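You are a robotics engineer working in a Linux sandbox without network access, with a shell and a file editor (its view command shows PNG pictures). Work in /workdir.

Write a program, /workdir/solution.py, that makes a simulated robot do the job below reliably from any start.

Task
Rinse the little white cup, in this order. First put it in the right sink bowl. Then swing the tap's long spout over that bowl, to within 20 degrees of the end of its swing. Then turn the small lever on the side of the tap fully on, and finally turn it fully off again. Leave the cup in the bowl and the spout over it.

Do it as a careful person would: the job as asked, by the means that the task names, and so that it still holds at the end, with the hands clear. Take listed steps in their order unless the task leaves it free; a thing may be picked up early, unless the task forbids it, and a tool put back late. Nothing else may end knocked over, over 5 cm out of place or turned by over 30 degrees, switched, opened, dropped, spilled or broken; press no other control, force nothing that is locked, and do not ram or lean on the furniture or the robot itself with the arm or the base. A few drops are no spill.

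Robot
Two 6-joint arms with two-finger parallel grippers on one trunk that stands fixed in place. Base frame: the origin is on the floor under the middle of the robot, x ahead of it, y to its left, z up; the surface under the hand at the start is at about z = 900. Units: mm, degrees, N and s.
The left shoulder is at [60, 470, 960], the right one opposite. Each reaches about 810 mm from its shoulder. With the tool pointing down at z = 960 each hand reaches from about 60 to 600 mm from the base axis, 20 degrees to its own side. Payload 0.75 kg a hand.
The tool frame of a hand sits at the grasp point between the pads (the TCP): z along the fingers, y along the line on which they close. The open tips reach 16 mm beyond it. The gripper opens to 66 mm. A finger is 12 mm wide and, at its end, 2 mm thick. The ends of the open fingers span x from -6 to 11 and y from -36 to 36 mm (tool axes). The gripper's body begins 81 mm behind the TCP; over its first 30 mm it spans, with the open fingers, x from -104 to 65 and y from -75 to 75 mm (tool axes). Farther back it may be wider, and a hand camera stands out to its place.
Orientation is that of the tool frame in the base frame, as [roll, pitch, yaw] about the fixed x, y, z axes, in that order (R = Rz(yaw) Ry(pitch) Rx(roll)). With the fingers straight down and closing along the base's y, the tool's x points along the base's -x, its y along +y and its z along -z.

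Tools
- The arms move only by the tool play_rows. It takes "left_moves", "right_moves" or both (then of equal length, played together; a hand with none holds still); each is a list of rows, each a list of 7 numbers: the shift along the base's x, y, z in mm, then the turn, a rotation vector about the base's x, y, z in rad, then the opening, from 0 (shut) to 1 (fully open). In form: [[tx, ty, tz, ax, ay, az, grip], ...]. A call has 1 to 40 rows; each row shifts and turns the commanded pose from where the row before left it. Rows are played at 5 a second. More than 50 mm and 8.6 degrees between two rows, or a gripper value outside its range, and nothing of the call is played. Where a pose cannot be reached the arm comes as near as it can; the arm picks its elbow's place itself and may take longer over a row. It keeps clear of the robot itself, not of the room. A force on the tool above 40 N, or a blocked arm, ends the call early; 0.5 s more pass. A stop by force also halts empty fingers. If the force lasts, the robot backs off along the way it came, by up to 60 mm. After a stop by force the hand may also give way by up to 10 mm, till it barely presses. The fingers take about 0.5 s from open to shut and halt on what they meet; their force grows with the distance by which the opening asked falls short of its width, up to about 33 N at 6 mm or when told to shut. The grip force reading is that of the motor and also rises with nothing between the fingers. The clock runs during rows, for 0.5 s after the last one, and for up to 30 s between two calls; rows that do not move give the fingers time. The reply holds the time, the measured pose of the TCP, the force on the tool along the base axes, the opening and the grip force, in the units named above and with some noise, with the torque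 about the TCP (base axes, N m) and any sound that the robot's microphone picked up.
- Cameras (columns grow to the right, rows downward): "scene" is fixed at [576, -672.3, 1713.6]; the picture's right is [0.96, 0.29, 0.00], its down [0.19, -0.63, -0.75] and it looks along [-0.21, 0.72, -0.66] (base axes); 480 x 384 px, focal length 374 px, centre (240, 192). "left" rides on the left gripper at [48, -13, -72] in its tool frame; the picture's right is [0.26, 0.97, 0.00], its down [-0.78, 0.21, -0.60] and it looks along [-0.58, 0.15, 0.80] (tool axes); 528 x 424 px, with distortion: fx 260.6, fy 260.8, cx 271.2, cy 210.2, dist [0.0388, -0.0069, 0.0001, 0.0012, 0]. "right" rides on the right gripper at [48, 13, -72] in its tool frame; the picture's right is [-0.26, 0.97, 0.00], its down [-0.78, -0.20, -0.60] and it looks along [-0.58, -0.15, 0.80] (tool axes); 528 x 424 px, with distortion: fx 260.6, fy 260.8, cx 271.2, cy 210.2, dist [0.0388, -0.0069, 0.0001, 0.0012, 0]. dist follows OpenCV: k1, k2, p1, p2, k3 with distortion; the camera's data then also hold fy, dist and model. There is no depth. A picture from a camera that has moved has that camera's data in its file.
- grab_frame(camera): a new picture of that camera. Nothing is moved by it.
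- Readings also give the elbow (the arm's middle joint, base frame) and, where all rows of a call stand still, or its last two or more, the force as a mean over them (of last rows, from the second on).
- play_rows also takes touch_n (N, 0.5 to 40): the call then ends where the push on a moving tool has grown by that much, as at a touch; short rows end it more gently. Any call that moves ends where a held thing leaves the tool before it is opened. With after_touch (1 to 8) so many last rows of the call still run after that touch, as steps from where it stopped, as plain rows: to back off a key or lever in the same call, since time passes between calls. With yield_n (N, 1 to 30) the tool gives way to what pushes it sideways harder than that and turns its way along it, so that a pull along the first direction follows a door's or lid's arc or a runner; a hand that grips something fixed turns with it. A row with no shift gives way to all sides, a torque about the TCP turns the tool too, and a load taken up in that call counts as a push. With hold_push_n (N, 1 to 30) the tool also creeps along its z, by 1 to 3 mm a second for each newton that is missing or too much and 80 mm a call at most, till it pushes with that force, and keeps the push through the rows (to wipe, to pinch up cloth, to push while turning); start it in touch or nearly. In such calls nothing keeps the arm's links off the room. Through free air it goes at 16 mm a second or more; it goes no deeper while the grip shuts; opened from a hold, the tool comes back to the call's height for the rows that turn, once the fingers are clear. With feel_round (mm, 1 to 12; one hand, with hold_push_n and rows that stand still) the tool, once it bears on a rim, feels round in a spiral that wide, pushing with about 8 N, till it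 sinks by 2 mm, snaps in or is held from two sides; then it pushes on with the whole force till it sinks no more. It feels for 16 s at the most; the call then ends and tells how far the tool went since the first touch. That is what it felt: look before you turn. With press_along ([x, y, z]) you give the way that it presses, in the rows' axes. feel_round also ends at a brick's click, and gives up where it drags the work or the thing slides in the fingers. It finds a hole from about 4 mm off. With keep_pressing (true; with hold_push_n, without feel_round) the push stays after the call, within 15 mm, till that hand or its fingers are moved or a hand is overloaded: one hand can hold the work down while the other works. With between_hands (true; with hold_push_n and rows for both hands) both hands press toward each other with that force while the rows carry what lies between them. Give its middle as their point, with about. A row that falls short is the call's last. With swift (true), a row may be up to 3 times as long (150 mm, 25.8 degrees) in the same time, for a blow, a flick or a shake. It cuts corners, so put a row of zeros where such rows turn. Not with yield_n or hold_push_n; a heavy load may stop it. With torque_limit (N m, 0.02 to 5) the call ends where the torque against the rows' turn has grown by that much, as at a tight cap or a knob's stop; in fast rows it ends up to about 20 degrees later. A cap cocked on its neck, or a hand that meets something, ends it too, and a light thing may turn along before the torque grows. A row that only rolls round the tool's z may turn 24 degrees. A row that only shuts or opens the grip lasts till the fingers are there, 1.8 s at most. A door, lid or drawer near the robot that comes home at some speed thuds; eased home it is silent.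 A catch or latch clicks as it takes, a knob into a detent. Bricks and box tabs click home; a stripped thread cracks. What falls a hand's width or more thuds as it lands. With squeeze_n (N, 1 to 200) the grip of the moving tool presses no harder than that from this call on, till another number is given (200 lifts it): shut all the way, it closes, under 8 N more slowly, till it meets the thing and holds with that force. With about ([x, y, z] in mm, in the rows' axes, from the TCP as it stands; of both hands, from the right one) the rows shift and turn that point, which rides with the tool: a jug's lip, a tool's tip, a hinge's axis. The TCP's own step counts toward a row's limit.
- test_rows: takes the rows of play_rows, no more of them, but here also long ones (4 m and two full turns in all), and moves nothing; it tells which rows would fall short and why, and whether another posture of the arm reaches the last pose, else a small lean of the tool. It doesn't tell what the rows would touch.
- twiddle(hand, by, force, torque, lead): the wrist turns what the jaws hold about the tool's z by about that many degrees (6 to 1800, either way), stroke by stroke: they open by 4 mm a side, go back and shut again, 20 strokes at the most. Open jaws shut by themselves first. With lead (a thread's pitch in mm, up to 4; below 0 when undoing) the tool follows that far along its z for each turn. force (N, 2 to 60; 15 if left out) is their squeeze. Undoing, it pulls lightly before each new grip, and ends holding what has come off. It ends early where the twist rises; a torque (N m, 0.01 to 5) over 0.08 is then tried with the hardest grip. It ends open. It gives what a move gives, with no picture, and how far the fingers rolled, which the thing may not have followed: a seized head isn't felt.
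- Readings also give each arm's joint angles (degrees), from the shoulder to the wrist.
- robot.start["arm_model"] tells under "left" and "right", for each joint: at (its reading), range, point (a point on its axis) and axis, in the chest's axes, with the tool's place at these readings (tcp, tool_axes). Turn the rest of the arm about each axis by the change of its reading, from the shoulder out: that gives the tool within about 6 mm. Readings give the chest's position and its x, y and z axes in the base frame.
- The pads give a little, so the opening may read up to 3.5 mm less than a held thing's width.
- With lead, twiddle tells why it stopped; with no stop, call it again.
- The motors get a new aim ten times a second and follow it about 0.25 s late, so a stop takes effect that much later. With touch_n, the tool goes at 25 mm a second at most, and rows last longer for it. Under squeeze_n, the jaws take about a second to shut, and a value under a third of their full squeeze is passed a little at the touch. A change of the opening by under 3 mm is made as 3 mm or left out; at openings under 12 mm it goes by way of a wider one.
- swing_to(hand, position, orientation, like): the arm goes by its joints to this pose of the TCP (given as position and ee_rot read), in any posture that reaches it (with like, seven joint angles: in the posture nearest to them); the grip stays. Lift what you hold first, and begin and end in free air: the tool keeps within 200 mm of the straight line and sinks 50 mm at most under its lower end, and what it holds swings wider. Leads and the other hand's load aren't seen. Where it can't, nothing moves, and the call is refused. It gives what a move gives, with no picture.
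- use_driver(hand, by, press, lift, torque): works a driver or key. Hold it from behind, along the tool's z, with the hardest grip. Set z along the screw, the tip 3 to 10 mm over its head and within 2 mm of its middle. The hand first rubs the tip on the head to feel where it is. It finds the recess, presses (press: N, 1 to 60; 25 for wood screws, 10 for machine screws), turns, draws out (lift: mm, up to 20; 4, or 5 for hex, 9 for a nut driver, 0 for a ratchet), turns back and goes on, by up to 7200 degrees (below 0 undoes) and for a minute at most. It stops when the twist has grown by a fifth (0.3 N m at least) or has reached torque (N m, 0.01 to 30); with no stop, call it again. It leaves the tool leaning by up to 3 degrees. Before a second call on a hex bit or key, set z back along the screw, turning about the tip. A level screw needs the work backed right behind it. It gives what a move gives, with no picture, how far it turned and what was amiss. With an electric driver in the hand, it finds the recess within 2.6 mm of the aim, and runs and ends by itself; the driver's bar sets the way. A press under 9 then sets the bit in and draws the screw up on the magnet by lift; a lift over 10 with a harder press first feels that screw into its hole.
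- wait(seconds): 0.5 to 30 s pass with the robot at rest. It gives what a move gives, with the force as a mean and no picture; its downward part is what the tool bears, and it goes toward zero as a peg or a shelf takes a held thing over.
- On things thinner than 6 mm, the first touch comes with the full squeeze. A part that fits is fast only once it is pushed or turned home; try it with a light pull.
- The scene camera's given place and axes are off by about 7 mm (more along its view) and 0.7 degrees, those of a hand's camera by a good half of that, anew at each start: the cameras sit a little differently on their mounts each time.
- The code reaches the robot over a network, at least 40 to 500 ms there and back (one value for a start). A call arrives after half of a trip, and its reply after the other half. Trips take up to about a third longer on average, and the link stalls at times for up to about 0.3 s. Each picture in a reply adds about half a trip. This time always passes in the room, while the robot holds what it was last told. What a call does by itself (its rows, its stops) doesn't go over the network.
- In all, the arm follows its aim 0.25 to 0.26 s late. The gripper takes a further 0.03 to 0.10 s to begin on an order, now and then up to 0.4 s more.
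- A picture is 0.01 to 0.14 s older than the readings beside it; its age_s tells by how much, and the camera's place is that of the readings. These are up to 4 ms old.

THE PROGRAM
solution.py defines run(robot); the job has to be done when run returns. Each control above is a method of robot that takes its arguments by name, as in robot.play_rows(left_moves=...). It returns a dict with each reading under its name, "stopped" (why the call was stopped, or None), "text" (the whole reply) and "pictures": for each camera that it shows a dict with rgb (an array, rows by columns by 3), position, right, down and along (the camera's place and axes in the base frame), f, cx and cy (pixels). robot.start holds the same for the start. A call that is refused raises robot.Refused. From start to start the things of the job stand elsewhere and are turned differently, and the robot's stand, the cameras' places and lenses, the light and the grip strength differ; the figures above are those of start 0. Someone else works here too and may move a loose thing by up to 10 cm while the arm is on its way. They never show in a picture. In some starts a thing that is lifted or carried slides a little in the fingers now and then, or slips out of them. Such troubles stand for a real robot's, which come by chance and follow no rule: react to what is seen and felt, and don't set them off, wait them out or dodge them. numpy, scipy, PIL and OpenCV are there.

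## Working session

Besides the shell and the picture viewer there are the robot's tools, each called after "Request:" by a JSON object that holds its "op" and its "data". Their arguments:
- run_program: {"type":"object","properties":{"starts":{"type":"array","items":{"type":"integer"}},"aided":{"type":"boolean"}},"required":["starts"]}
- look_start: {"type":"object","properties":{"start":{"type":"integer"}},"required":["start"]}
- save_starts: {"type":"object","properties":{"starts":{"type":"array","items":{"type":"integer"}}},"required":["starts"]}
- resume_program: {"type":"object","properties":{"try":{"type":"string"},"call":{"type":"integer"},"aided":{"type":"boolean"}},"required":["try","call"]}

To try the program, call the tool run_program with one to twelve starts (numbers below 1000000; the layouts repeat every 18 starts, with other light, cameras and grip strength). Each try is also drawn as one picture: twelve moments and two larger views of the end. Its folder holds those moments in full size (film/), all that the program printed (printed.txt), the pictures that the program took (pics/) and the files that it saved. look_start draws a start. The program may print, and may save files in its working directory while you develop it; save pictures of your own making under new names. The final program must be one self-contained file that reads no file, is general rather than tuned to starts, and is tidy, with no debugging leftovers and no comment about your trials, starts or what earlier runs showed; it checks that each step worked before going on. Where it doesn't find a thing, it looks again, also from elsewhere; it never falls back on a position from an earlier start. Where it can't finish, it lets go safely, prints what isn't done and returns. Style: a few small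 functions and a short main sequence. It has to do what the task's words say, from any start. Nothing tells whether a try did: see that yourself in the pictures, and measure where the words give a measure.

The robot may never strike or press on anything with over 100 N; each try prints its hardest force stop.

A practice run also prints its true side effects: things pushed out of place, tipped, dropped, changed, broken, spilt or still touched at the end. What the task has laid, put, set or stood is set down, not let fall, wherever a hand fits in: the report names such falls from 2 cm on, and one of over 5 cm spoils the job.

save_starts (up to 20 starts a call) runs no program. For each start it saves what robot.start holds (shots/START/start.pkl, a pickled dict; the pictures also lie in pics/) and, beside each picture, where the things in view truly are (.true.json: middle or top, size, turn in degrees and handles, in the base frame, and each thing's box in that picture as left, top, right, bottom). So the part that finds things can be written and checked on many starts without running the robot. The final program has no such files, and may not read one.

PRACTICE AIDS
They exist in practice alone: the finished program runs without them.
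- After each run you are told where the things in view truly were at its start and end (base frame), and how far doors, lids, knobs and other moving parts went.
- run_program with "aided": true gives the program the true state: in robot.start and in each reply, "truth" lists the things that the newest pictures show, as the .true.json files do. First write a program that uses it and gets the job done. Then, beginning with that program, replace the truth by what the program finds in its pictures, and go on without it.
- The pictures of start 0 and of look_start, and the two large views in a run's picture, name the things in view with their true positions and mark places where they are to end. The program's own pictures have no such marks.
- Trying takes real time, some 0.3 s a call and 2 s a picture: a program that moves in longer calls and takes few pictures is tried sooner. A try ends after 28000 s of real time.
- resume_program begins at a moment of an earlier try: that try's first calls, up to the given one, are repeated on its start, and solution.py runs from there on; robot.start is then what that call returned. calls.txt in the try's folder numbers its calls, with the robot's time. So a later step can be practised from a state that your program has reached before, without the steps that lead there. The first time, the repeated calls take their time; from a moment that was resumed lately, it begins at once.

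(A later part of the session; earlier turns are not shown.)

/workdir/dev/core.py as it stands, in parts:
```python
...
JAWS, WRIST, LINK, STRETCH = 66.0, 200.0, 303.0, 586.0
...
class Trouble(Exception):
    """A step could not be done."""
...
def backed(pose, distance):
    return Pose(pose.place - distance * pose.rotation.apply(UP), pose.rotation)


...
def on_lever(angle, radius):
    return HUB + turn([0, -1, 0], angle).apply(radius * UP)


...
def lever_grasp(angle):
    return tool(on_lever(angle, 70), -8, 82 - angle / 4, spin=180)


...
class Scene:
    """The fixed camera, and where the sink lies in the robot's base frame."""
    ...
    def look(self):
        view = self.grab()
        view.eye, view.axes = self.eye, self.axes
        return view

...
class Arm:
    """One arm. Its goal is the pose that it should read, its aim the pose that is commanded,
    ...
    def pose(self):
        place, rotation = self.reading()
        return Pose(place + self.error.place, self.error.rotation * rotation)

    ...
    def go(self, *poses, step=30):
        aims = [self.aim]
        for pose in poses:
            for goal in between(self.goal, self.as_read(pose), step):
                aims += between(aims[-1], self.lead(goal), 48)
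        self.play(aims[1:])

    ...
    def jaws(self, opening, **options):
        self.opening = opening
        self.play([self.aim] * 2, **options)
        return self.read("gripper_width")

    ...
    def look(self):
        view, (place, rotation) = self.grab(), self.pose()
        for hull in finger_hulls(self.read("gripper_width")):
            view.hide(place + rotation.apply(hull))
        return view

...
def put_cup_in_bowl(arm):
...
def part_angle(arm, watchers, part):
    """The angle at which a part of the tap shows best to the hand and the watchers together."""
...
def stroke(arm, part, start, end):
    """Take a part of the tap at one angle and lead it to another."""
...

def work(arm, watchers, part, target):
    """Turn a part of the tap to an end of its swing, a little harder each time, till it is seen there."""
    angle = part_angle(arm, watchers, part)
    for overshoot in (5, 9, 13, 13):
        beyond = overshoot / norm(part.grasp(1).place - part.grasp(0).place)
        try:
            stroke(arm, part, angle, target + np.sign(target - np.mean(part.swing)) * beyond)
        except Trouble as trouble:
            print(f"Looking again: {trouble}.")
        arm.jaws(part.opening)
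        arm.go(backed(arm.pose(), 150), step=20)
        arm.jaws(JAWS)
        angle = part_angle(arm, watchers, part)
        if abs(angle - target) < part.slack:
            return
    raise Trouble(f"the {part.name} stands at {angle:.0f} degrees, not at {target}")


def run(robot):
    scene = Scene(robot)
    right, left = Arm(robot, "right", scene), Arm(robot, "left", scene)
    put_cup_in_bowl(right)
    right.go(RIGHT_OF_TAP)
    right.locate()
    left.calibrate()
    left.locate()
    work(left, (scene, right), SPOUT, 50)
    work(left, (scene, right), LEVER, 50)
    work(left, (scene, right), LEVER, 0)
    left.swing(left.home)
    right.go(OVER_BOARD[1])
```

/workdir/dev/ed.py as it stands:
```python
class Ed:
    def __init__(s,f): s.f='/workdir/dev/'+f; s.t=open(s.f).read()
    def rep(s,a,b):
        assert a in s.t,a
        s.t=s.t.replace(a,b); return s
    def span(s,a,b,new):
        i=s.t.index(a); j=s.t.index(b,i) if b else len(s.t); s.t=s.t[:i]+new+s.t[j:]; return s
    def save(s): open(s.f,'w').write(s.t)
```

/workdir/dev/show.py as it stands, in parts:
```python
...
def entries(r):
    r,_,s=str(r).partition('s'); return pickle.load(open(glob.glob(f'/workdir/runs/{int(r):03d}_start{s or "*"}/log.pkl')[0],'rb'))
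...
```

```bash
cd /workdir; W=110 dev/p 8 6 | sed -n '12,24p'; W=110 dev/p 8 9 | sed -n '12,23p'; W=110 dev/p 8 6 | sed -n '/#7[7-9] l/,/#106/p' | cut -c1-100; W=400 dev/p 8 5 | grep -A1 -B4 'stopped in'; cd dev; python -c "
from show import *
for r in '8s6','8s9','8s5': print(r,' '.join(str(e['n'])+e['cam'][0] for e in entries(r)))"
```

```text
cup #8 NONE near [-12 -20 803] q 0.33 
 #9 r t16 [-216 -319 1112] e[-1 1 2] s424 F13 w66 J[-6 84 26] 
locate #10 ([9 -11 2] R[0.9 0.2 -0.]) q 0.61 
cup #10 ([-68 -226 952] [0.01 -0.01 1.]) q 0.54 
 #11 r t20 [-125 -181 1035] e[-2 -1 -1] s495 F19 w40 J[-33 79 62] 
cup #12 ([-68 -228 956] [0.05 -0.02 1.]) q 0.66 
 #13 r t22 [-96 -192 990] e[-3 0 2] s479 F8 w40 J[-34 71 63] T:cup[-14 -248 927]t0
 #14 r t23 [-94 -193 988] e[-3 -1 0] s479 F12 w40 J[-34 71 63] 
cup #15 NONE near [-68 -228 956] q 0.26 
Looking again: the cup was no longer where it had been seen.
 #16 r t24 [-93 -193 988] e[-3 -1 1] s479 F10 w40 J[-34 71 63] 
 #17 r t26 [-94 -192 1020] e[-1 0 -3] s494 F10 w40 J[-33 76 61] 
 #18 r t28 [-86 -101 1010] e[-1 -1 0] s570 F29 w66 J[0 86 -5] 
cup #8 NONE near [-48 -44 803] q 0.27 
 #9 r t16 [-216 -318 1112] e[-1 2 2] s444 F16 w66 J[-8 82 24] 
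locate #10 ([6 0 8] R[1.5 1.6 2.5]) q 0.57 
cup #10 ([-93 -276 952] [0.01 -0. 1.]) q 0.59 
 #11 r t20 [-159 -232 1031] e[-3 -2 0] s450 F17 w40 J[-40 71 67] 
 #12 r t21 [-157 -230 1031] e[-3 -1 0] s452 F16 w40 J[-40 71 67] 
cup #13 ([-91 -273 961] [0.03 -0.03 1.]) q 0.62 
 #14 r t23 [-122 -237 993] e[-2 0 2] s448 F8 w40 J[-41 64 67] T:cup[-110 -329 927]t0
cup #15 NONE near [-91 -273 961] q 0.26 
Looking again: the cup was no longer where it had been seen.
 #16 r t24 [-122 -238 992] e[-2 -1 1] s447 F6 w40 J[-41 63 67] 
 #17 r t26 [-123 -239 1021] e[-1 -1 -2] s459 F10 w40 J[-40 68 64] 
 #77 l t106 [125 136 1038] e[-1 0 -2] s448 F17 w66 J[49 -33 137] 
locate #78 ([8 3 -1] R[-2.4 2.1 2.7]) q 0.55 
 #79 l t108 [155 132 1033] e[0 0 -2] s476 F17 w46 J[53 -30 132] 
 #80 l t110 [204 126 1026] e[0 1 -2] s518 F21 w43 J[57 -26 126] 
 #82 l t114 [205 124 1024] e[0 -1 -4] s519 F10 w6 J[57 -26 126] T:lv0.2
 #83 l t118 [157 126 1007] e[0 0 0] s491 F1 w8 J[81 -24 104] stopped in row 16 (left hand): the forc
Looking again: the left hand was stopped on its way.
 #84 l t119 [157 126 1008] e[0 0 1] s491 F4 w42 J[80 -24 105] 
 #85 l t121 [18 146 1071] e[1 1 14] s394 F16 w42 J[81 -34 108] 
 #86 l t123 [18 146 1071] e[1 1 13] s393 F15 w66 J[81 -34 109] 
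 #87 l t126 [-20 320 1160] e[0 0 -5] s396 F8 w66 J[87 75 -16] 
locate #88 ([4 -2 7] R[-2.7 0.9 2.1]) q 0.64 
ANGLE lever 90 50.0 (0.47 0.40 0.10)
 #91 l t128 [-21 319 1164] e[-1 -1 -1] s396 F6 w66 J[87 75 -16] 
locate #92 ([7 -1 7] R[-2.9 0.7 1.4]) q 0.63 
ANGLE lever 94 50.0 (0.45 0.40 0.10)
 #95 l t132 [-6 147 1062] e[0 0 -1] s381 F6 w66 J[90 -36 103] 
locate #96 ([5 -3 2] R[-2. 2. 2.7]) q 0.55 
 #97 l t134 [76 136 1028] e[-1 1 -3] s428 F15 w66 J[78 -28 111] 
locate #98 ([6 -1 0] R[-2.2 1.5 2.9]) q 0.52 
 #99 l t136 [104 131 1018] e[-1 0 -3] s451 F13 w51 J[80 -26 108] 
 #100 l t137 [106 132 1020] e[0 1 -2] s452 F5 w42 J[81 -26 107] 
 #101 l t139 [150 126 1000] e[-1 1 -3] s486 F17 w42 J[83 -23 104] 
 #103 l t142 [151 124 1001] e[0 -1 -2] s488 F11 w10 J[84 -23 103] T:lv49.9
 #104 l t147 [207 118 1031] e[-3 -7 4] s522 F14 w4 J[55 -25 127] T:lv10.0
 #105 l t148 [207 118 1028] e[-3 -7 0] s522 F16 w42 J[55 -25 127] 
 #106 l t150 [60 141 1043] e[0 0 -3] s396 F17 w42 J[50 -38 138] 
 #69 l t97 [204 125 1025] e[0 0 -3] s574 F21 w42 J[90 -18 92] 
 #70 l t98 [205 126 1031] e[1 1 1] s576 F6 w42 J[91 -18 90] 
 #71 l t99 [204 126 1022] e[1 1 -6] s573 F25 w42 J[88 -18 94] 
 #73 l t102 [203 127 1023] e[1 2 -5] s573 F14 w6 J[89 -18 93] T:lv0.1
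 #74 l t106 [162 128 1009] e[0 0 0] s548 F13 w7 J[106 -20 78] stopped in row 14 (left hand): the force on the tool passed its limit at 40 N (the readings are from after the stop); the commanded pose is now the measured one T:lv50.0
Looking again: the left hand was stopped on its way.
8s6 1s 3r 4r 6r 8r 10r 12r 15r 19r 21r 23r 25r 27r 29r 31r 33r 35r 40r 44r 46r 47l 48l 50l 51s 52r 54l 56l 61l 68l 69s 70r 72l 73s 74r 76l 78l 81l 88l 89s 90r 92l 93s 94r 96l 98l 102l 109l 110s 111r 113l 115l 118l 125l 126s 127r
8s9 1s 3r 4r 6r 8r 10r 13r 15r 19r 21r 23r 25r 27r 30r 32r 34r 36r 40r 44r 46r 47l 48l 50l 51s 52r 54l 56l 61l 68l 69s 70r 72l 73s 74r 76l 78l 83l 90l 91s 92r 94l 95s 96r 98l 100l 103l 110l 111s 112r
8s5 1s 3r 4r 6r 8r 10r 13r 15r 18r 20r 22r 24r 29r 33r 35r 36l 37l 39l 40s 41r 43l 45l 49l 56l 57s 58r 60l 61s 62r 64l 66l 72l 79l 80s 81r 83l 84s 85r 87l 89l 92l 99l 100s 101r
```

```bash
cd /workdir/dev; python - <<'E'
from ed import Ed
e=Ed('core.py')
e.rep("on_lever(angle, 70)","on_lever(angle, 78)")
e.span("def work(","def run(",'''def work(arm, watchers, part, target, beyond):
    """Turn a part of the tap to an end of its swing, a little farther each time, till it is seen there."""
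    angle = part_angle(arm, watchers, part)
    for more in (0, 2, 4, 6):
        try:
            stroke(arm, part, angle, target + beyond + np.sign(beyond) * more)
        except Trouble as trouble:
            print(f"Looking again: {trouble}.")
        arm.jaws(part.opening)
        arm.go(backed(arm.pose(), 150), step=20)
        arm.jaws(JAWS)
        angle = part_angle(arm, watchers, part)
        if abs(angle - target) < part.slack:
            return
    raise Trouble(f"the {part.name} stands at {angle:.0f} degrees, not at {target}")


''')
e.rep("SPOUT, 50)","SPOUT, 50, 1.5)").rep("LEVER, 50)","LEVER, 50, 2.5)").rep("LEVER, 0)","LEVER, 0, -7)")
e.save()
E
cat > cuponly.py <<'E'

def _run(robot):
    scene=Scene(robot); put_cup_in_bowl(Arm(robot,'right',scene)); scene.look()
E
cat core.py wrap.py cuponly.py > ../solution.py
```

```text
(no output)
```

Request:
{"op": "run_program", "data": {"starts": [3,4,7,10,11,12,15,16,17], "aided": true}}

```text
start 3: the program ran to its end; ended at 55 s after 36 calls; force stops 0; side effects: none; picture: runs/009_start3/film.png
truly, at the start (base frame, mm): kahawa cup middle [388.0, -167.0, 927.0], turned 102.0 degrees; sink right top [490.0, 55.0, 754.0], turned -90.0 degrees; sink swivel spout middle [630.0, 241.0, 1136.0], turned to -10.0 degrees (shut -50.0, open 50.0); sink tap lever middle [695.0, 181.0, 969.0], turned to 0.0 degrees (shut 0.0, open 50.0); microwave door middle [379.0, -595.0, 1021.0], turned to 0.0 degrees (shut 0.0, open 100.0); tea glass middle [340.0, -335.0, 943.0], turned -90.0 degrees; microwave power middle [231.0, -721.0, 1040.0], turned to 100.0 degrees (shut 0.0, open 100.0); microwave timer middle [231.0, -721.0, 965.0], turned to 0.0 degrees (shut 0.0, open 180.0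); microwave middle [457.0, -723.0, 1017.0], turned -134.0 degrees; white plate middle [688.0, -375.0, 1168.0], turned 0.0 degrees; white plate middle [688.0, -341.0, 1168.0], turned 0.0 degrees; white plate middle [688.0, -307.0, 1168.0], turned 0.0 degrees; white plate middle [688.0, -273.0, 1168.0], turned 0.0 degrees; dish rack middle [686.0, -290.0, 1054.0], turned -90.0 degrees; vacuum flask middle [543.0, 806.0, 1011.0], turned -30.0 degrees
truly, at the end (base frame, mm): kahawa cup middle [532.0, 53.0, 778.0], turned -178.0 degrees; sink right top [490.0, 55.0, 754.0], turned -90.0 degrees; sink swivel spout middle [630.0, 241.0, 1136.0], turned to -10.0 degrees (shut -50.0, open 50.0); sink tap lever middle [695.0, 181.0, 969.0], turned to 0.0 degrees (shut 0.0, open 50.0); tea glass middle [340.0, -335.0, 943.0], turned -90.0 degrees; white plate middle [688.0, -239.0, 1168.0], turned 0.0 degrees; white plate middle [688.0, -273.0, 1168.0], turned 0.0 degrees; dish rack middle [686.0, -290.0, 1054.0], turned -90.0 degrees; white plate middle [688.0, -307.0, 1168.0], turned 0.0 degrees; white plate middle [688.0, -341.0, 1168.0], turned 0.0 degrees; white plate middle [688.0, -375.0, 1168.0], turned 0.0 degrees; vacuum flask middle [543.0, 806.0, 1011.0], turned -30.0 degrees
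truly, parts that move: sink swivel spout turns from -50 (shut) to 50 (open) degrees: -10 at the start, -10 to -10 on the way, -10 at the end; sink tap lever turns from 0 (shut) to 50 (open) degrees: 0 at the start, 0 to 0 on the way, 0 at the end; microwave door turns from 0 (shut) to 100 (open) degrees: 0 at the start, 0 to 0 on the way, 0 at the end; microwave power turns from 0 (shut) to 100 (open) degrees: 100 at the start, 100 to 100 on the way, 100 at the end; microwave timer turns from 0 (shut) to 180 (open) degrees: 0 at the start, 0 to 0 on the way, 0 at the end

start 4: the program ran to its end; ended at 47 s after 32 calls; force stops 0; side effects: none; picture: runs/009_start4/film.png
truly, at the start (base frame, mm): kahawa cup middle [443.0, -159.0, 927.0], turned -43.0 degrees; sink right top [490.0, 55.0, 754.0], turned -90.0 degrees; sink swivel spout middle [630.0, 241.0, 1136.0], turned to -10.0 degrees (shut -50.0, open 50.0); sink tap lever middle [695.0, 181.0, 969.0], turned to 0.0 degrees (shut 0.0, open 50.0); microwave door middle [379.0, -595.0, 1021.0], turned to 0.0 degrees (shut 0.0, open 100.0); microwave middle [457.0, -723.0, 1017.0], turned -134.0 degrees; tea glass middle [517.0, -280.0, 943.0], turned -90.0 degrees; sandwich maker plug middle [240.0, 783.0, 921.0], turned 142.0 degrees; white plate middle [688.0, -375.0, 1168.0], turned 0.0 degrees; white plate middle [688.0, -341.0, 1168.0], turned 0.0 degrees; flask stopper middle [528.0, 815.0, 1142.0], turned -30.0 degrees; white plate middle [688.0, -307.0, 1168.0], turned 0.0 degrees; white plate middle [688.0, -273.0, 1168.0], turned 0.0 degrees; dish rack middle [686.0, -290.0, 1054.0], turned -90.0 degrees; vacuum flask middle [543.0, 806.0, 1011.0], turned -30.0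 degrees
truly, at the end (base frame, mm): kahawa cup middle [515.0, 14.0, 778.0], turned 13.0 degrees; sink right top [490.0, 55.0, 754.0], turned -90.0 degrees; sink swivel spout middle [630.0, 241.0, 1136.0], turned to -10.0 degrees (shut -50.0, open 50.0); sink tap lever middle [695.0, 181.0, 969.0], turned to 0.0 degrees (shut 0.0, open 50.0); tea glass middle [517.0, -280.0, 943.0], turned -90.0 degrees; dish rack middle [686.0, -290.0, 1054.0], turned -90.0 degrees; white plate middle [688.0, -239.0, 1168.0], turned 0.0 degrees; sandwich maker plug middle [240.0, 783.0, 921.0], turned 142.0 degrees; white plate middle [688.0, -273.0, 1168.0], turned 0.0 degrees; flask stopper middle [528.0, 815.0, 1142.0], turned -30.0 degrees; white plate middle [688.0, -307.0, 1168.0], turned 0.0 degrees; white plate middle [688.0, -341.0, 1168.0], turned 0.0 degrees; vacuum flask middle [543.0, 806.0, 1011.0], turned -30.0 degrees
truly, parts that move: sink swivel spout turns from -50 (shut) to 50 (open) degrees: -10 at the start, -10 to -10 on the way, -10 at the end; sink tap lever turns from 0 (shut) to 50 (open) degrees: 0 at the start, 0 to 0 on the way, 0 at the end; microwave door turns from 0 (shut) to 100 (open) degrees: 0 at the start, 0 to 0 on the way, 0 at the end

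start 7: the program ran to its end; ended at 55 s after 34 calls; force stops 0; side effects: none; picture: runs/009_start7/film.png
truly, at the start (base frame, mm): kahawa cup middle [392.0, -186.0, 927.0], turned 42.0 degrees; sink right top [490.0, 55.0, 754.0], turned -90.0 degrees; sink swivel spout middle [630.0, 241.0, 1136.0], turned to -10.0 degrees (shut -50.0, open 50.0); sink tap lever middle [695.0, 181.0, 969.0], turned to 0.0 degrees (shut 0.0, open 50.0); microwave door middle [379.0, -595.0, 1021.0], turned to 0.0 degrees (shut 0.0, open 100.0); microwave power middle [231.0, -721.0, 1040.0], turned to 100.0 degrees (shut 0.0, open 100.0); tea glass middle [445.0, -280.0, 943.0], turned -90.0 degrees; microwave timer middle [231.0, -721.0, 965.0], turned to 0.0 degrees (shut 0.0, open 180.0); microwave middle [457.0, -723.0, 1017.0], turned -134.0 degrees; sandwich maker plug middle [240.0, 783.0, 921.0], turned 142.0 degrees; white plate middle [688.0, -375.0, 1168.0], turned 0.0 degrees; white plate middle [688.0, -341.0, 1168.0], turned 0.0 degrees; white plate middle [688.0, -307.0, 1168.0], turned 0.0 degrees; white plate middle [688.0, -273.0, 1168.0], turned 0.0 degrees; dish rack middle [686.0, -290.0, 1054.0], turned -90.0 degrees; vacuum flask middle [543.0, 806.0, 1011.0], turned -30.0 degrees
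truly, at the end (base frame, mm): kahawa cup middle [528.0, 13.0, 778.0], turned 114.0 degrees; sink right top [490.0, 55.0, 754.0], turned -90.0 degrees; sink swivel spout middle [630.0, 241.0, 1136.0], turned to -10.0 degrees (shut -50.0, open 50.0); sink tap lever middle [695.0, 181.0, 969.0], turned to 0.0 degrees (shut 0.0, open 50.0); dish rack middle [686.0, -290.0, 1054.0], turned -90.0 degrees; white plate middle [688.0, -239.0, 1168.0], turned 0.0 degrees; sandwich maker plug middle [240.0, 783.0, 921.0], turned 142.0 degrees; white plate middle [688.0, -273.0, 1168.0], turned 0.0 degrees; white plate middle [688.0, -307.0, 1168.0], turned 0.0 degrees; white plate middle [688.0, -341.0, 1168.0], turned 0.0 degrees; vacuum flask middle [543.0, 806.0, 1011.0], turned -30.0 degrees
truly, parts that move: sink swivel spout turns from -50 (shut) to 50 (open) degrees: -10 at the start, -10 to -10 on the way, -10 at the end; sink tap lever turns from 0 (shut) to 50 (open) degrees: 0 at the start, 0 to 0 on the way, 0 at the end; microwave door turns from 0 (shut) to 100 (open) degrees: 0 at the start, 0 to 0 on the way, 0 at the end; microwave power turns from 0 (shut) to 100 (open) degrees: 100 at the start, 100 to 100 on the way, 100 at the end; microwave timer turns from 0 (shut) to 180 (open) degrees: 0 at the start, 0 to 0 on the way, 0 at the end

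start 10: the program ran to its end; ended at 49 s after 34 calls; force stops 0; side effects: none; picture: runs/009_start10/film.png
truly, at the start (base frame, mm): kahawa cup middle [431.0, -211.0, 927.0], turned -75.0 degrees; sink right top [490.0, 55.0, 754.0], turned -90.0 degrees; sink swivel spout middle [630.0, 241.0, 1136.0], turned to -10.0 degrees (shut -50.0, open 50.0); sink tap lever middle [695.0, 181.0, 969.0], turned to 0.0 degrees (shut 0.0, open 50.0); microwave door middle [379.0, -595.0, 1021.0], turned to 0.0 degrees (shut 0.0, open 100.0); tea glass middle [340.0, -351.0, 943.0], turned -90.0 degrees; microwave power middle [231.0, -721.0, 1040.0], turned to 100.0 degrees (shut 0.0, open 100.0); microwave timer middle [231.0, -721.0, 965.0], turned to 0.0 degrees (shut 0.0, open 180.0); microwave middle [457.0, -723.0, 1017.0], turned -134.0 degrees; white plate middle [688.0, -375.0, 1168.0], turned 0.0 degrees; white plate middle [688.0, -341.0, 1168.0], turned 0.0 degrees; white plate middle [688.0, -307.0, 1168.0], turned 0.0 degrees; white plate middle [688.0, -273.0, 1168.0], turned 0.0 degrees; dish rack middle [686.0, -290.0, 1054.0], turned -90.0 degrees; vacuum flask middle [543.0, 806.0, 1011.0], turned -30.0 degrees
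truly, at the end (base frame, mm): kahawa cup middle [517.0, 23.0, 778.0], turned -26.0 degrees; sink right top [490.0, 55.0, 754.0], turned -90.0 degrees; sink swivel spout middle [630.0, 241.0, 1136.0], turned to -10.0 degrees (shut -50.0, open 50.0); sink tap lever middle [695.0, 181.0, 969.0], turned to 0.0 degrees (shut 0.0, open 50.0); tea glass middle [340.0, -351.0, 943.0], turned -90.0 degrees; dish rack middle [686.0, -290.0, 1054.0], turned -90.0 degrees; white plate middle [688.0, -239.0, 1168.0], turned 0.0 degrees; white plate middle [688.0, -273.0, 1168.0], turned 0.0 degrees; white plate middle [688.0, -307.0, 1168.0], turned 0.0 degrees; white plate middle [688.0, -341.0, 1168.0], turned 0.0 degrees; vacuum flask middle [543.0, 806.0, 1011.0], turned -30.0 degrees
truly, parts that move: sink swivel spout turns from -50 (shut) to 50 (open) degrees: -10 at the start, -10 to -10 on the way, -10 at the end; sink tap lever turns from 0 (shut) to 50 (open) degrees: 0 at the start, 0 to 0 on the way, 0 at the end; microwave door turns from 0 (shut) to 100 (open) degrees: 0 at the start, 0 to 0 on the way, 0 at the end; microwave power turns from 0 (shut) to 100 (open) degrees: 100 at the start, 100 to 100 on the way, 100 at the end; microwave timer turns from 0 (shut) to 180 (open) degrees: 0 at the start, 0 to 0 on the way, 0 at the end

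start 11: the program ran to its end; ended at 76 s after 47 calls; force stops 0; side effects: none; picture: runs/009_start11/film.png
truly, at the start (base frame, mm): kahawa cup middle [342.0, -172.0, 927.0], turned -44.0 degrees; sink right top [490.0, 55.0, 754.0], turned -90.0 degrees; sink swivel spout middle [630.0, 241.0, 1136.0], turned to -10.0 degrees (shut -50.0, open 50.0); sink tap lever middle [695.0, 181.0, 969.0], turned to 0.0 degrees (shut 0.0, open 50.0); microwave door middle [379.0, -595.0, 1021.0], turned to 0.0 degrees (shut 0.0, open 100.0); tea glass middle [340.0, -376.0, 943.0], turned -90.0 degrees; microwave power middle [231.0, -721.0, 1040.0], turned to 100.0 degrees (shut 0.0, open 100.0); microwave timer middle [231.0, -721.0, 965.0], turned to 0.0 degrees (shut 0.0, open 180.0); microwave middle [457.0, -723.0, 1017.0], turned -134.0 degrees; sandwich maker plug middle [240.0, 783.0, 921.0], turned 142.0 degrees; white plate middle [688.0, -375.0, 1168.0], turned 0.0 degrees; white plate middle [688.0, -341.0, 1168.0], turned 0.0 degrees; white plate middle [688.0, -307.0, 1168.0], turned 0.0 degrees; white plate middle [688.0, -273.0, 1168.0], turned 0.0 degrees; dish rack middle [686.0, -290.0, 1054.0], turned -90.0 degrees; vacuum flask middle [543.0, 806.0, 1011.0], turned -30.0 degrees
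truly, at the end (base frame, mm): kahawa cup middle [527.0, 29.0, 778.0], turned 21.0 degrees; sink right top [490.0, 55.0, 754.0], turned -90.0 degrees; sink swivel spout middle [630.0, 241.0, 1136.0], turned to -10.0 degrees (shut -50.0, open 50.0); sink tap lever middle [695.0, 181.0, 969.0], turned to 0.0 degrees (shut 0.0, open 50.0); tea glass middle [340.0, -376.0, 943.0], turned -90.0 degrees; dish rack middle [686.0, -290.0, 1054.0], turned -90.0 degrees; white plate middle [688.0, -239.0, 1168.0], turned 0.0 degrees; sandwich maker plug middle [240.0, 783.0, 921.0], turned 142.0 degrees; white plate middle [688.0, -273.0, 1168.0], turned 0.0 degrees; white plate middle [688.0, -307.0, 1168.0], turned 0.0 degrees; white plate middle [688.0, -341.0, 1168.0], turned 0.0 degrees; vacuum flask middle [543.0, 806.0, 1011.0], turned -30.0 degrees
truly, parts that move: sink swivel spout turns from -50 (shut) to 50 (open) degrees: -10 at the start, -10 to -10 on the way, -10 at the end; sink tap lever turns from 0 (shut) to 50 (open) degrees: 0 at the start, 0 to 0 on the way, 0 at the end; microwave door turns from 0 (shut) to 100 (open) degrees: 0 at the start, 0 to 0 on the way, 0 at the end; microwave power turns from 0 (shut) to 100 (open) degrees: 100 at the start, 100 to 100 on the way, 100 at the end; microwave timer turns from 0 (shut) to 180 (open) degrees: 0 at the start, 0 to 0 on the way, 0 at the end

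start 12: the program ran to its end; ended at 49 s after 34 calls; force stops 0; side effects: none; picture: runs/009_start12/film.png
truly, at the start (base frame, mm): kahawa cup middle [394.0, -178.0, 927.0], turned 5.0 degrees; sink right top [490.0, 55.0, 754.0], turned -90.0 degrees; sink swivel spout middle [630.0, 241.0, 1136.0], turned to -10.0 degrees (shut -50.0, open 50.0); sink tap lever middle [695.0, 181.0, 969.0], turned to 0.0 degrees (shut 0.0, open 50.0); microwave door middle [379.0, -595.0, 1021.0], turned to 0.0 degrees (shut 0.0, open 100.0); microwave power middle [231.0, -721.0, 1040.0], turned to 100.0 degrees (shut 0.0, open 100.0); tea glass middle [434.0, -280.0, 943.0], turned -90.0 degrees; microwave timer middle [231.0, -721.0, 965.0], turned to 0.0 degrees (shut 0.0, open 180.0); microwave middle [457.0, -723.0, 1017.0], turned -134.0 degrees; sandwich maker plug middle [240.0, 783.0, 921.0], turned 142.0 degrees; white plate middle [688.0, -375.0, 1168.0], turned 0.0 degrees; white plate middle [688.0, -341.0, 1168.0], turned 0.0 degrees; white plate middle [688.0, -307.0, 1168.0], turned 0.0 degrees; white plate middle [688.0, -273.0, 1168.0], turned 0.0 degrees; dish rack middle [686.0, -290.0, 1054.0], turned -90.0 degrees; vacuum flask middle [543.0, 806.0, 1011.0], turned -30.0 degrees
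truly, at the end (base frame, mm): kahawa cup middle [523.0, 39.0, 778.0], turned 79.0 degrees; sink right top [490.0, 55.0, 754.0], turned -90.0 degrees; sink swivel spout middle [630.0, 241.0, 1136.0], turned to -10.0 degrees (shut -50.0, open 50.0); sink tap lever middle [695.0, 181.0, 969.0], turned to 0.0 degrees (shut 0.0, open 50.0); dish rack middle [686.0, -290.0, 1054.0], turned -90.0 degrees; white plate middle [688.0, -239.0, 1168.0], turned 0.0 degrees; sandwich maker plug middle [240.0, 783.0, 921.0], turned 142.0 degrees; white plate middle [688.0, -273.0, 1168.0], turned 0.0 degrees; white plate middle [688.0, -307.0, 1168.0], turned 0.0 degrees; white plate middle [688.0, -341.0, 1168.0], turned 0.0 degrees; vacuum flask middle [543.0, 806.0, 1011.0], turned -30.0 degrees
truly, parts that move: sink swivel spout turns from -50 (shut) to 50 (open) degrees: -10 at the start, -10 to -10 on the way, -10 at the end; sink tap lever turns from 0 (shut) to 50 (open) degrees: 0 at the start, 0 to 0 on the way, 0 at the end; microwave door turns from 0 (shut) to 100 (open) degrees: 0 at the start, 0 to 0 on the way, 0 at the end; microwave power turns from 0 (shut) to 100 (open) degrees: 100 at the start, 100 to 100 on the way, 100 at the end; microwave timer turns from 0 (shut) to 180 (open) degrees: 0 at the start, 0 to 0 on the way, 0 at the end

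start 15: the program ran to its end; ended at 55 s after 38 calls; force stops 0; side effects: none; picture: runs/009_start15/film.png
truly, at the start (base frame, mm): kahawa cup middle [521.0, -256.0, 927.0], turned -71.0 degrees; sink right top [540.0, 55.0, 754.0], turned -90.0 degrees; sink swivel spout middle [680.0, 241.0, 1136.0], turned to -10.0 degrees (shut -50.0, open 50.0); sink tap lever middle [745.0, 181.0, 969.0], turned to 0.0 degrees (shut 0.0, open 50.0); microwave door middle [429.0, -595.0, 1021.0], turned to 0.0 degrees (shut 0.0, open 100.0); tea glass middle [390.0, -344.0, 943.0], turned -90.0 degrees; microwave timer middle [281.0, -721.0, 965.0], turned to 0.0 degrees (shut 0.0, open 180.0); microwave middle [507.0, -723.0, 1017.0], turned -134.0 degrees; sandwich maker plug middle [290.0, 783.0, 921.0], turned 142.0 degrees; flask stopper middle [578.0, 815.0, 1142.0], turned -30.0 degrees; white plate middle [738.0, -375.0, 1168.0], turned 0.0 degrees
truly, at the end (base frame, mm): kahawa cup middle [492.0, -346.0, 927.0], turned -62.0 degrees; sink right top [540.0, 55.0, 754.0], turned -90.0 degrees; sink swivel spout middle [680.0, 241.0, 1136.0], turned to -10.0 degrees (shut -50.0, open 50.0); sink tap lever middle [745.0, 181.0, 969.0], turned to 0.0 degrees (shut 0.0, open 50.0); tea glass middle [390.0, -344.0, 943.0], turned -90.0 degrees; white plate middle [738.0, -239.0, 1168.0], turned 0.0 degrees; white plate middle [738.0, -273.0, 1168.0], turned 0.0 degrees; dish rack middle [736.0, -290.0, 1054.0], turned -90.0 degrees; sandwich maker plug middle [290.0, 783.0, 921.0], turned 142.0 degrees; white plate middle [738.0, -307.0, 1168.0], turned 0.0 degrees; white plate middle [738.0, -341.0, 1168.0], turned 0.0 degrees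; white plate middle [738.0, -375.0, 1168.0], turned 0.0 degrees; flask stopper middle [578.0, 815.0, 1142.0], turned -30.0 degrees
truly, parts that move: sink swivel spout turns from -50 (shut) to 50 (open) degrees: -10 at the start, -10 to -10 on the way, -10 at the end; sink tap lever turns from 0 (shut) to 50 (open) degrees: 0 at the start, 0 to 0 on the way, 0 at the end; microwave door turns from 0 (shut) to 100 (open) degrees: 0 at the start, 0 to 0 on the way, 0 at the end; microwave timer turns from 0 (shut) to 180 (open) degrees: 0 at the start, 0 to 0 on the way, 0 at the end

start 16: the program ran to its end; ended at 53 s after 35 calls; force stops 0; side effects: none; picture: runs/009_start16/film.png
truly, at the start (base frame, mm): kahawa cup middle [423.0, -296.0, 927.0], turned 123.0 degrees; sink right top [490.0, 55.0, 754.0], turned -90.0 degrees; sink swivel spout middle [630.0, 241.0, 1136.0], turned to -10.0 degrees (shut -50.0, open 50.0); sink tap lever middle [695.0, 181.0, 969.0], turned to 0.0 degrees (shut 0.0, open 50.0); microwave door middle [379.0, -595.0, 1021.0], turned to 0.0 degrees (shut 0.0, open 100.0); tea glass middle [340.0, -401.0, 943.0], turned -90.0 degrees; microwave timer middle [231.0, -721.0, 965.0], turned to 0.0 degrees (shut 0.0, open 180.0); microwave middle [457.0, -723.0, 1017.0], turned -134.0 degrees; sandwich maker plug middle [240.0, 783.0, 921.0], turned 142.0 degrees; white plate middle [688.0, -375.0, 1168.0], turned 0.0 degrees; white plate middle [688.0, -341.0, 1168.0], turned 0.0 degrees; white plate middle [688.0, -307.0, 1168.0], turned 0.0 degrees; white plate middle [688.0, -273.0, 1168.0], turned 0.0 degrees; dish rack middle [686.0, -290.0, 1054.0], turned -90.0 degrees; vacuum flask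 middle [543.0, 806.0, 1011.0], turned -30.0 degrees
truly, at the end (base frame, mm): kahawa cup middle [520.0, 24.0, 778.0], turned -160.0 degrees; sink right top [490.0, 55.0, 754.0], turned -90.0 degrees; sink swivel spout middle [630.0, 241.0, 1136.0], turned to -10.0 degrees (shut -50.0, open 50.0); sink tap lever middle [695.0, 181.0, 969.0], turned to 0.0 degrees (shut 0.0, open 50.0); dish rack middle [686.0, -290.0, 1054.0], turned -90.0 degrees; white plate middle [688.0, -239.0, 1168.0], turned 0.0 degrees; sandwich maker plug middle [240.0, 783.0, 921.0], turned 142.0 degrees; white plate middle [688.0, -273.0, 1168.0], turned 0.0 degrees; white plate middle [688.0, -307.0, 1168.0], turned 0.0 degrees; white plate middle [688.0, -341.0, 1168.0], turned 0.0 degrees; vacuum flask middle [543.0, 806.0, 1011.0], turned -30.0 degrees
truly, parts that move: sink swivel spout turns from -50 (shut) to 50 (open) degrees: -10 at the start, -10 to -10 on the way, -10 at the end; sink tap lever turns from 0 (shut) to 50 (open) degrees: 0 at the start, 0 to 0 on the way, 0 at the end; microwave door turns from 0 (shut) to 100 (open) degrees: 0 at the start, 0 to 0 on the way, 0 at the end; microwave timer turns from 0 (shut) to 180 (open) degrees: 0 at the start, 0 to 0 on the way, 0 at the end

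start 17: the program ran to its end; ended at 51 s after 32 calls; force stops 0; side effects: none; picture: runs/009_start17/film.png
truly, at the start (base frame, mm): kahawa cup middle [416.0, -187.0, 927.0], turned 160.0 degrees; sink right top [490.0, 55.0, 754.0], turned -90.0 degrees; sink swivel spout middle [630.0, 241.0, 1136.0], turned to -10.0 degrees (shut -50.0, open 50.0); sink tap lever middle [695.0, 181.0, 969.0], turned to 0.0 degrees (shut 0.0, open 50.0); microwave door middle [379.0, -595.0, 1021.0], turned to 0.0 degrees (shut 0.0, open 100.0); tea glass middle [373.0, -280.0, 943.0], turned -90.0 degrees; microwave middle [457.0, -723.0, 1017.0], turned -134.0 degrees; sandwich maker plug middle [240.0, 783.0, 921.0], turned 142.0 degrees; white plate middle [688.0, -375.0, 1168.0], turned 0.0 degrees; white plate middle [688.0, -341.0, 1168.0], turned 0.0 degrees; flask stopper middle [528.0, 815.0, 1142.0], turned -30.0 degrees; white plate middle [688.0, -307.0, 1168.0], turned 0.0 degrees; white plate middle [688.0, -273.0, 1168.0], turned 0.0 degrees; dish rack middle [686.0, -290.0, 1054.0], turned -90.0 degrees; vacuum flask middle [543.0, 806.0, 1011.0], turned -30.0 degrees
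truly, at the end (base frame, mm): kahawa cup middle [530.0, 36.0, 778.0], turned -146.0 degrees; sink right top [490.0, 55.0, 754.0], turned -90.0 degrees; sink swivel spout middle [630.0, 241.0, 1136.0], turned to -10.0 degrees (shut -50.0, open 50.0); sink tap lever middle [695.0, 181.0, 969.0], turned to 0.0 degrees (shut 0.0, open 50.0); tea glass middle [373.0, -280.0, 943.0], turned -90.0 degrees; dish rack middle [686.0, -290.0, 1054.0], turned -90.0 degrees; white plate middle [688.0, -239.0, 1168.0], turned 0.0 degrees; sandwich maker plug middle [240.0, 783.0, 921.0], turned 142.0 degrees; white plate middle [688.0, -273.0, 1168.0], turned 0.0 degrees; flask stopper middle [528.0, 815.0, 1142.0], turned -30.0 degrees; white plate middle [688.0, -307.0, 1168.0], turned 0.0 degrees; white plate middle [688.0, -341.0, 1168.0], turned 0.0 degrees; vacuum flask middle [543.0, 806.0, 1011.0], turned -30.0 degrees
truly, parts that move: sink swivel spout turns from -50 (shut) to 50 (open) degrees: -10 at the start, -10 to -10 on the way, -10 at the end; sink tap lever turns from 0 (shut) to 50 (open) degrees: 0 at the start, 0 to 0 on the way, 0 at the end; microwave door turns from 0 (shut) to 100 (open) degrees: 0 at the start, 0 to 0 on the way, 0 at the end
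```

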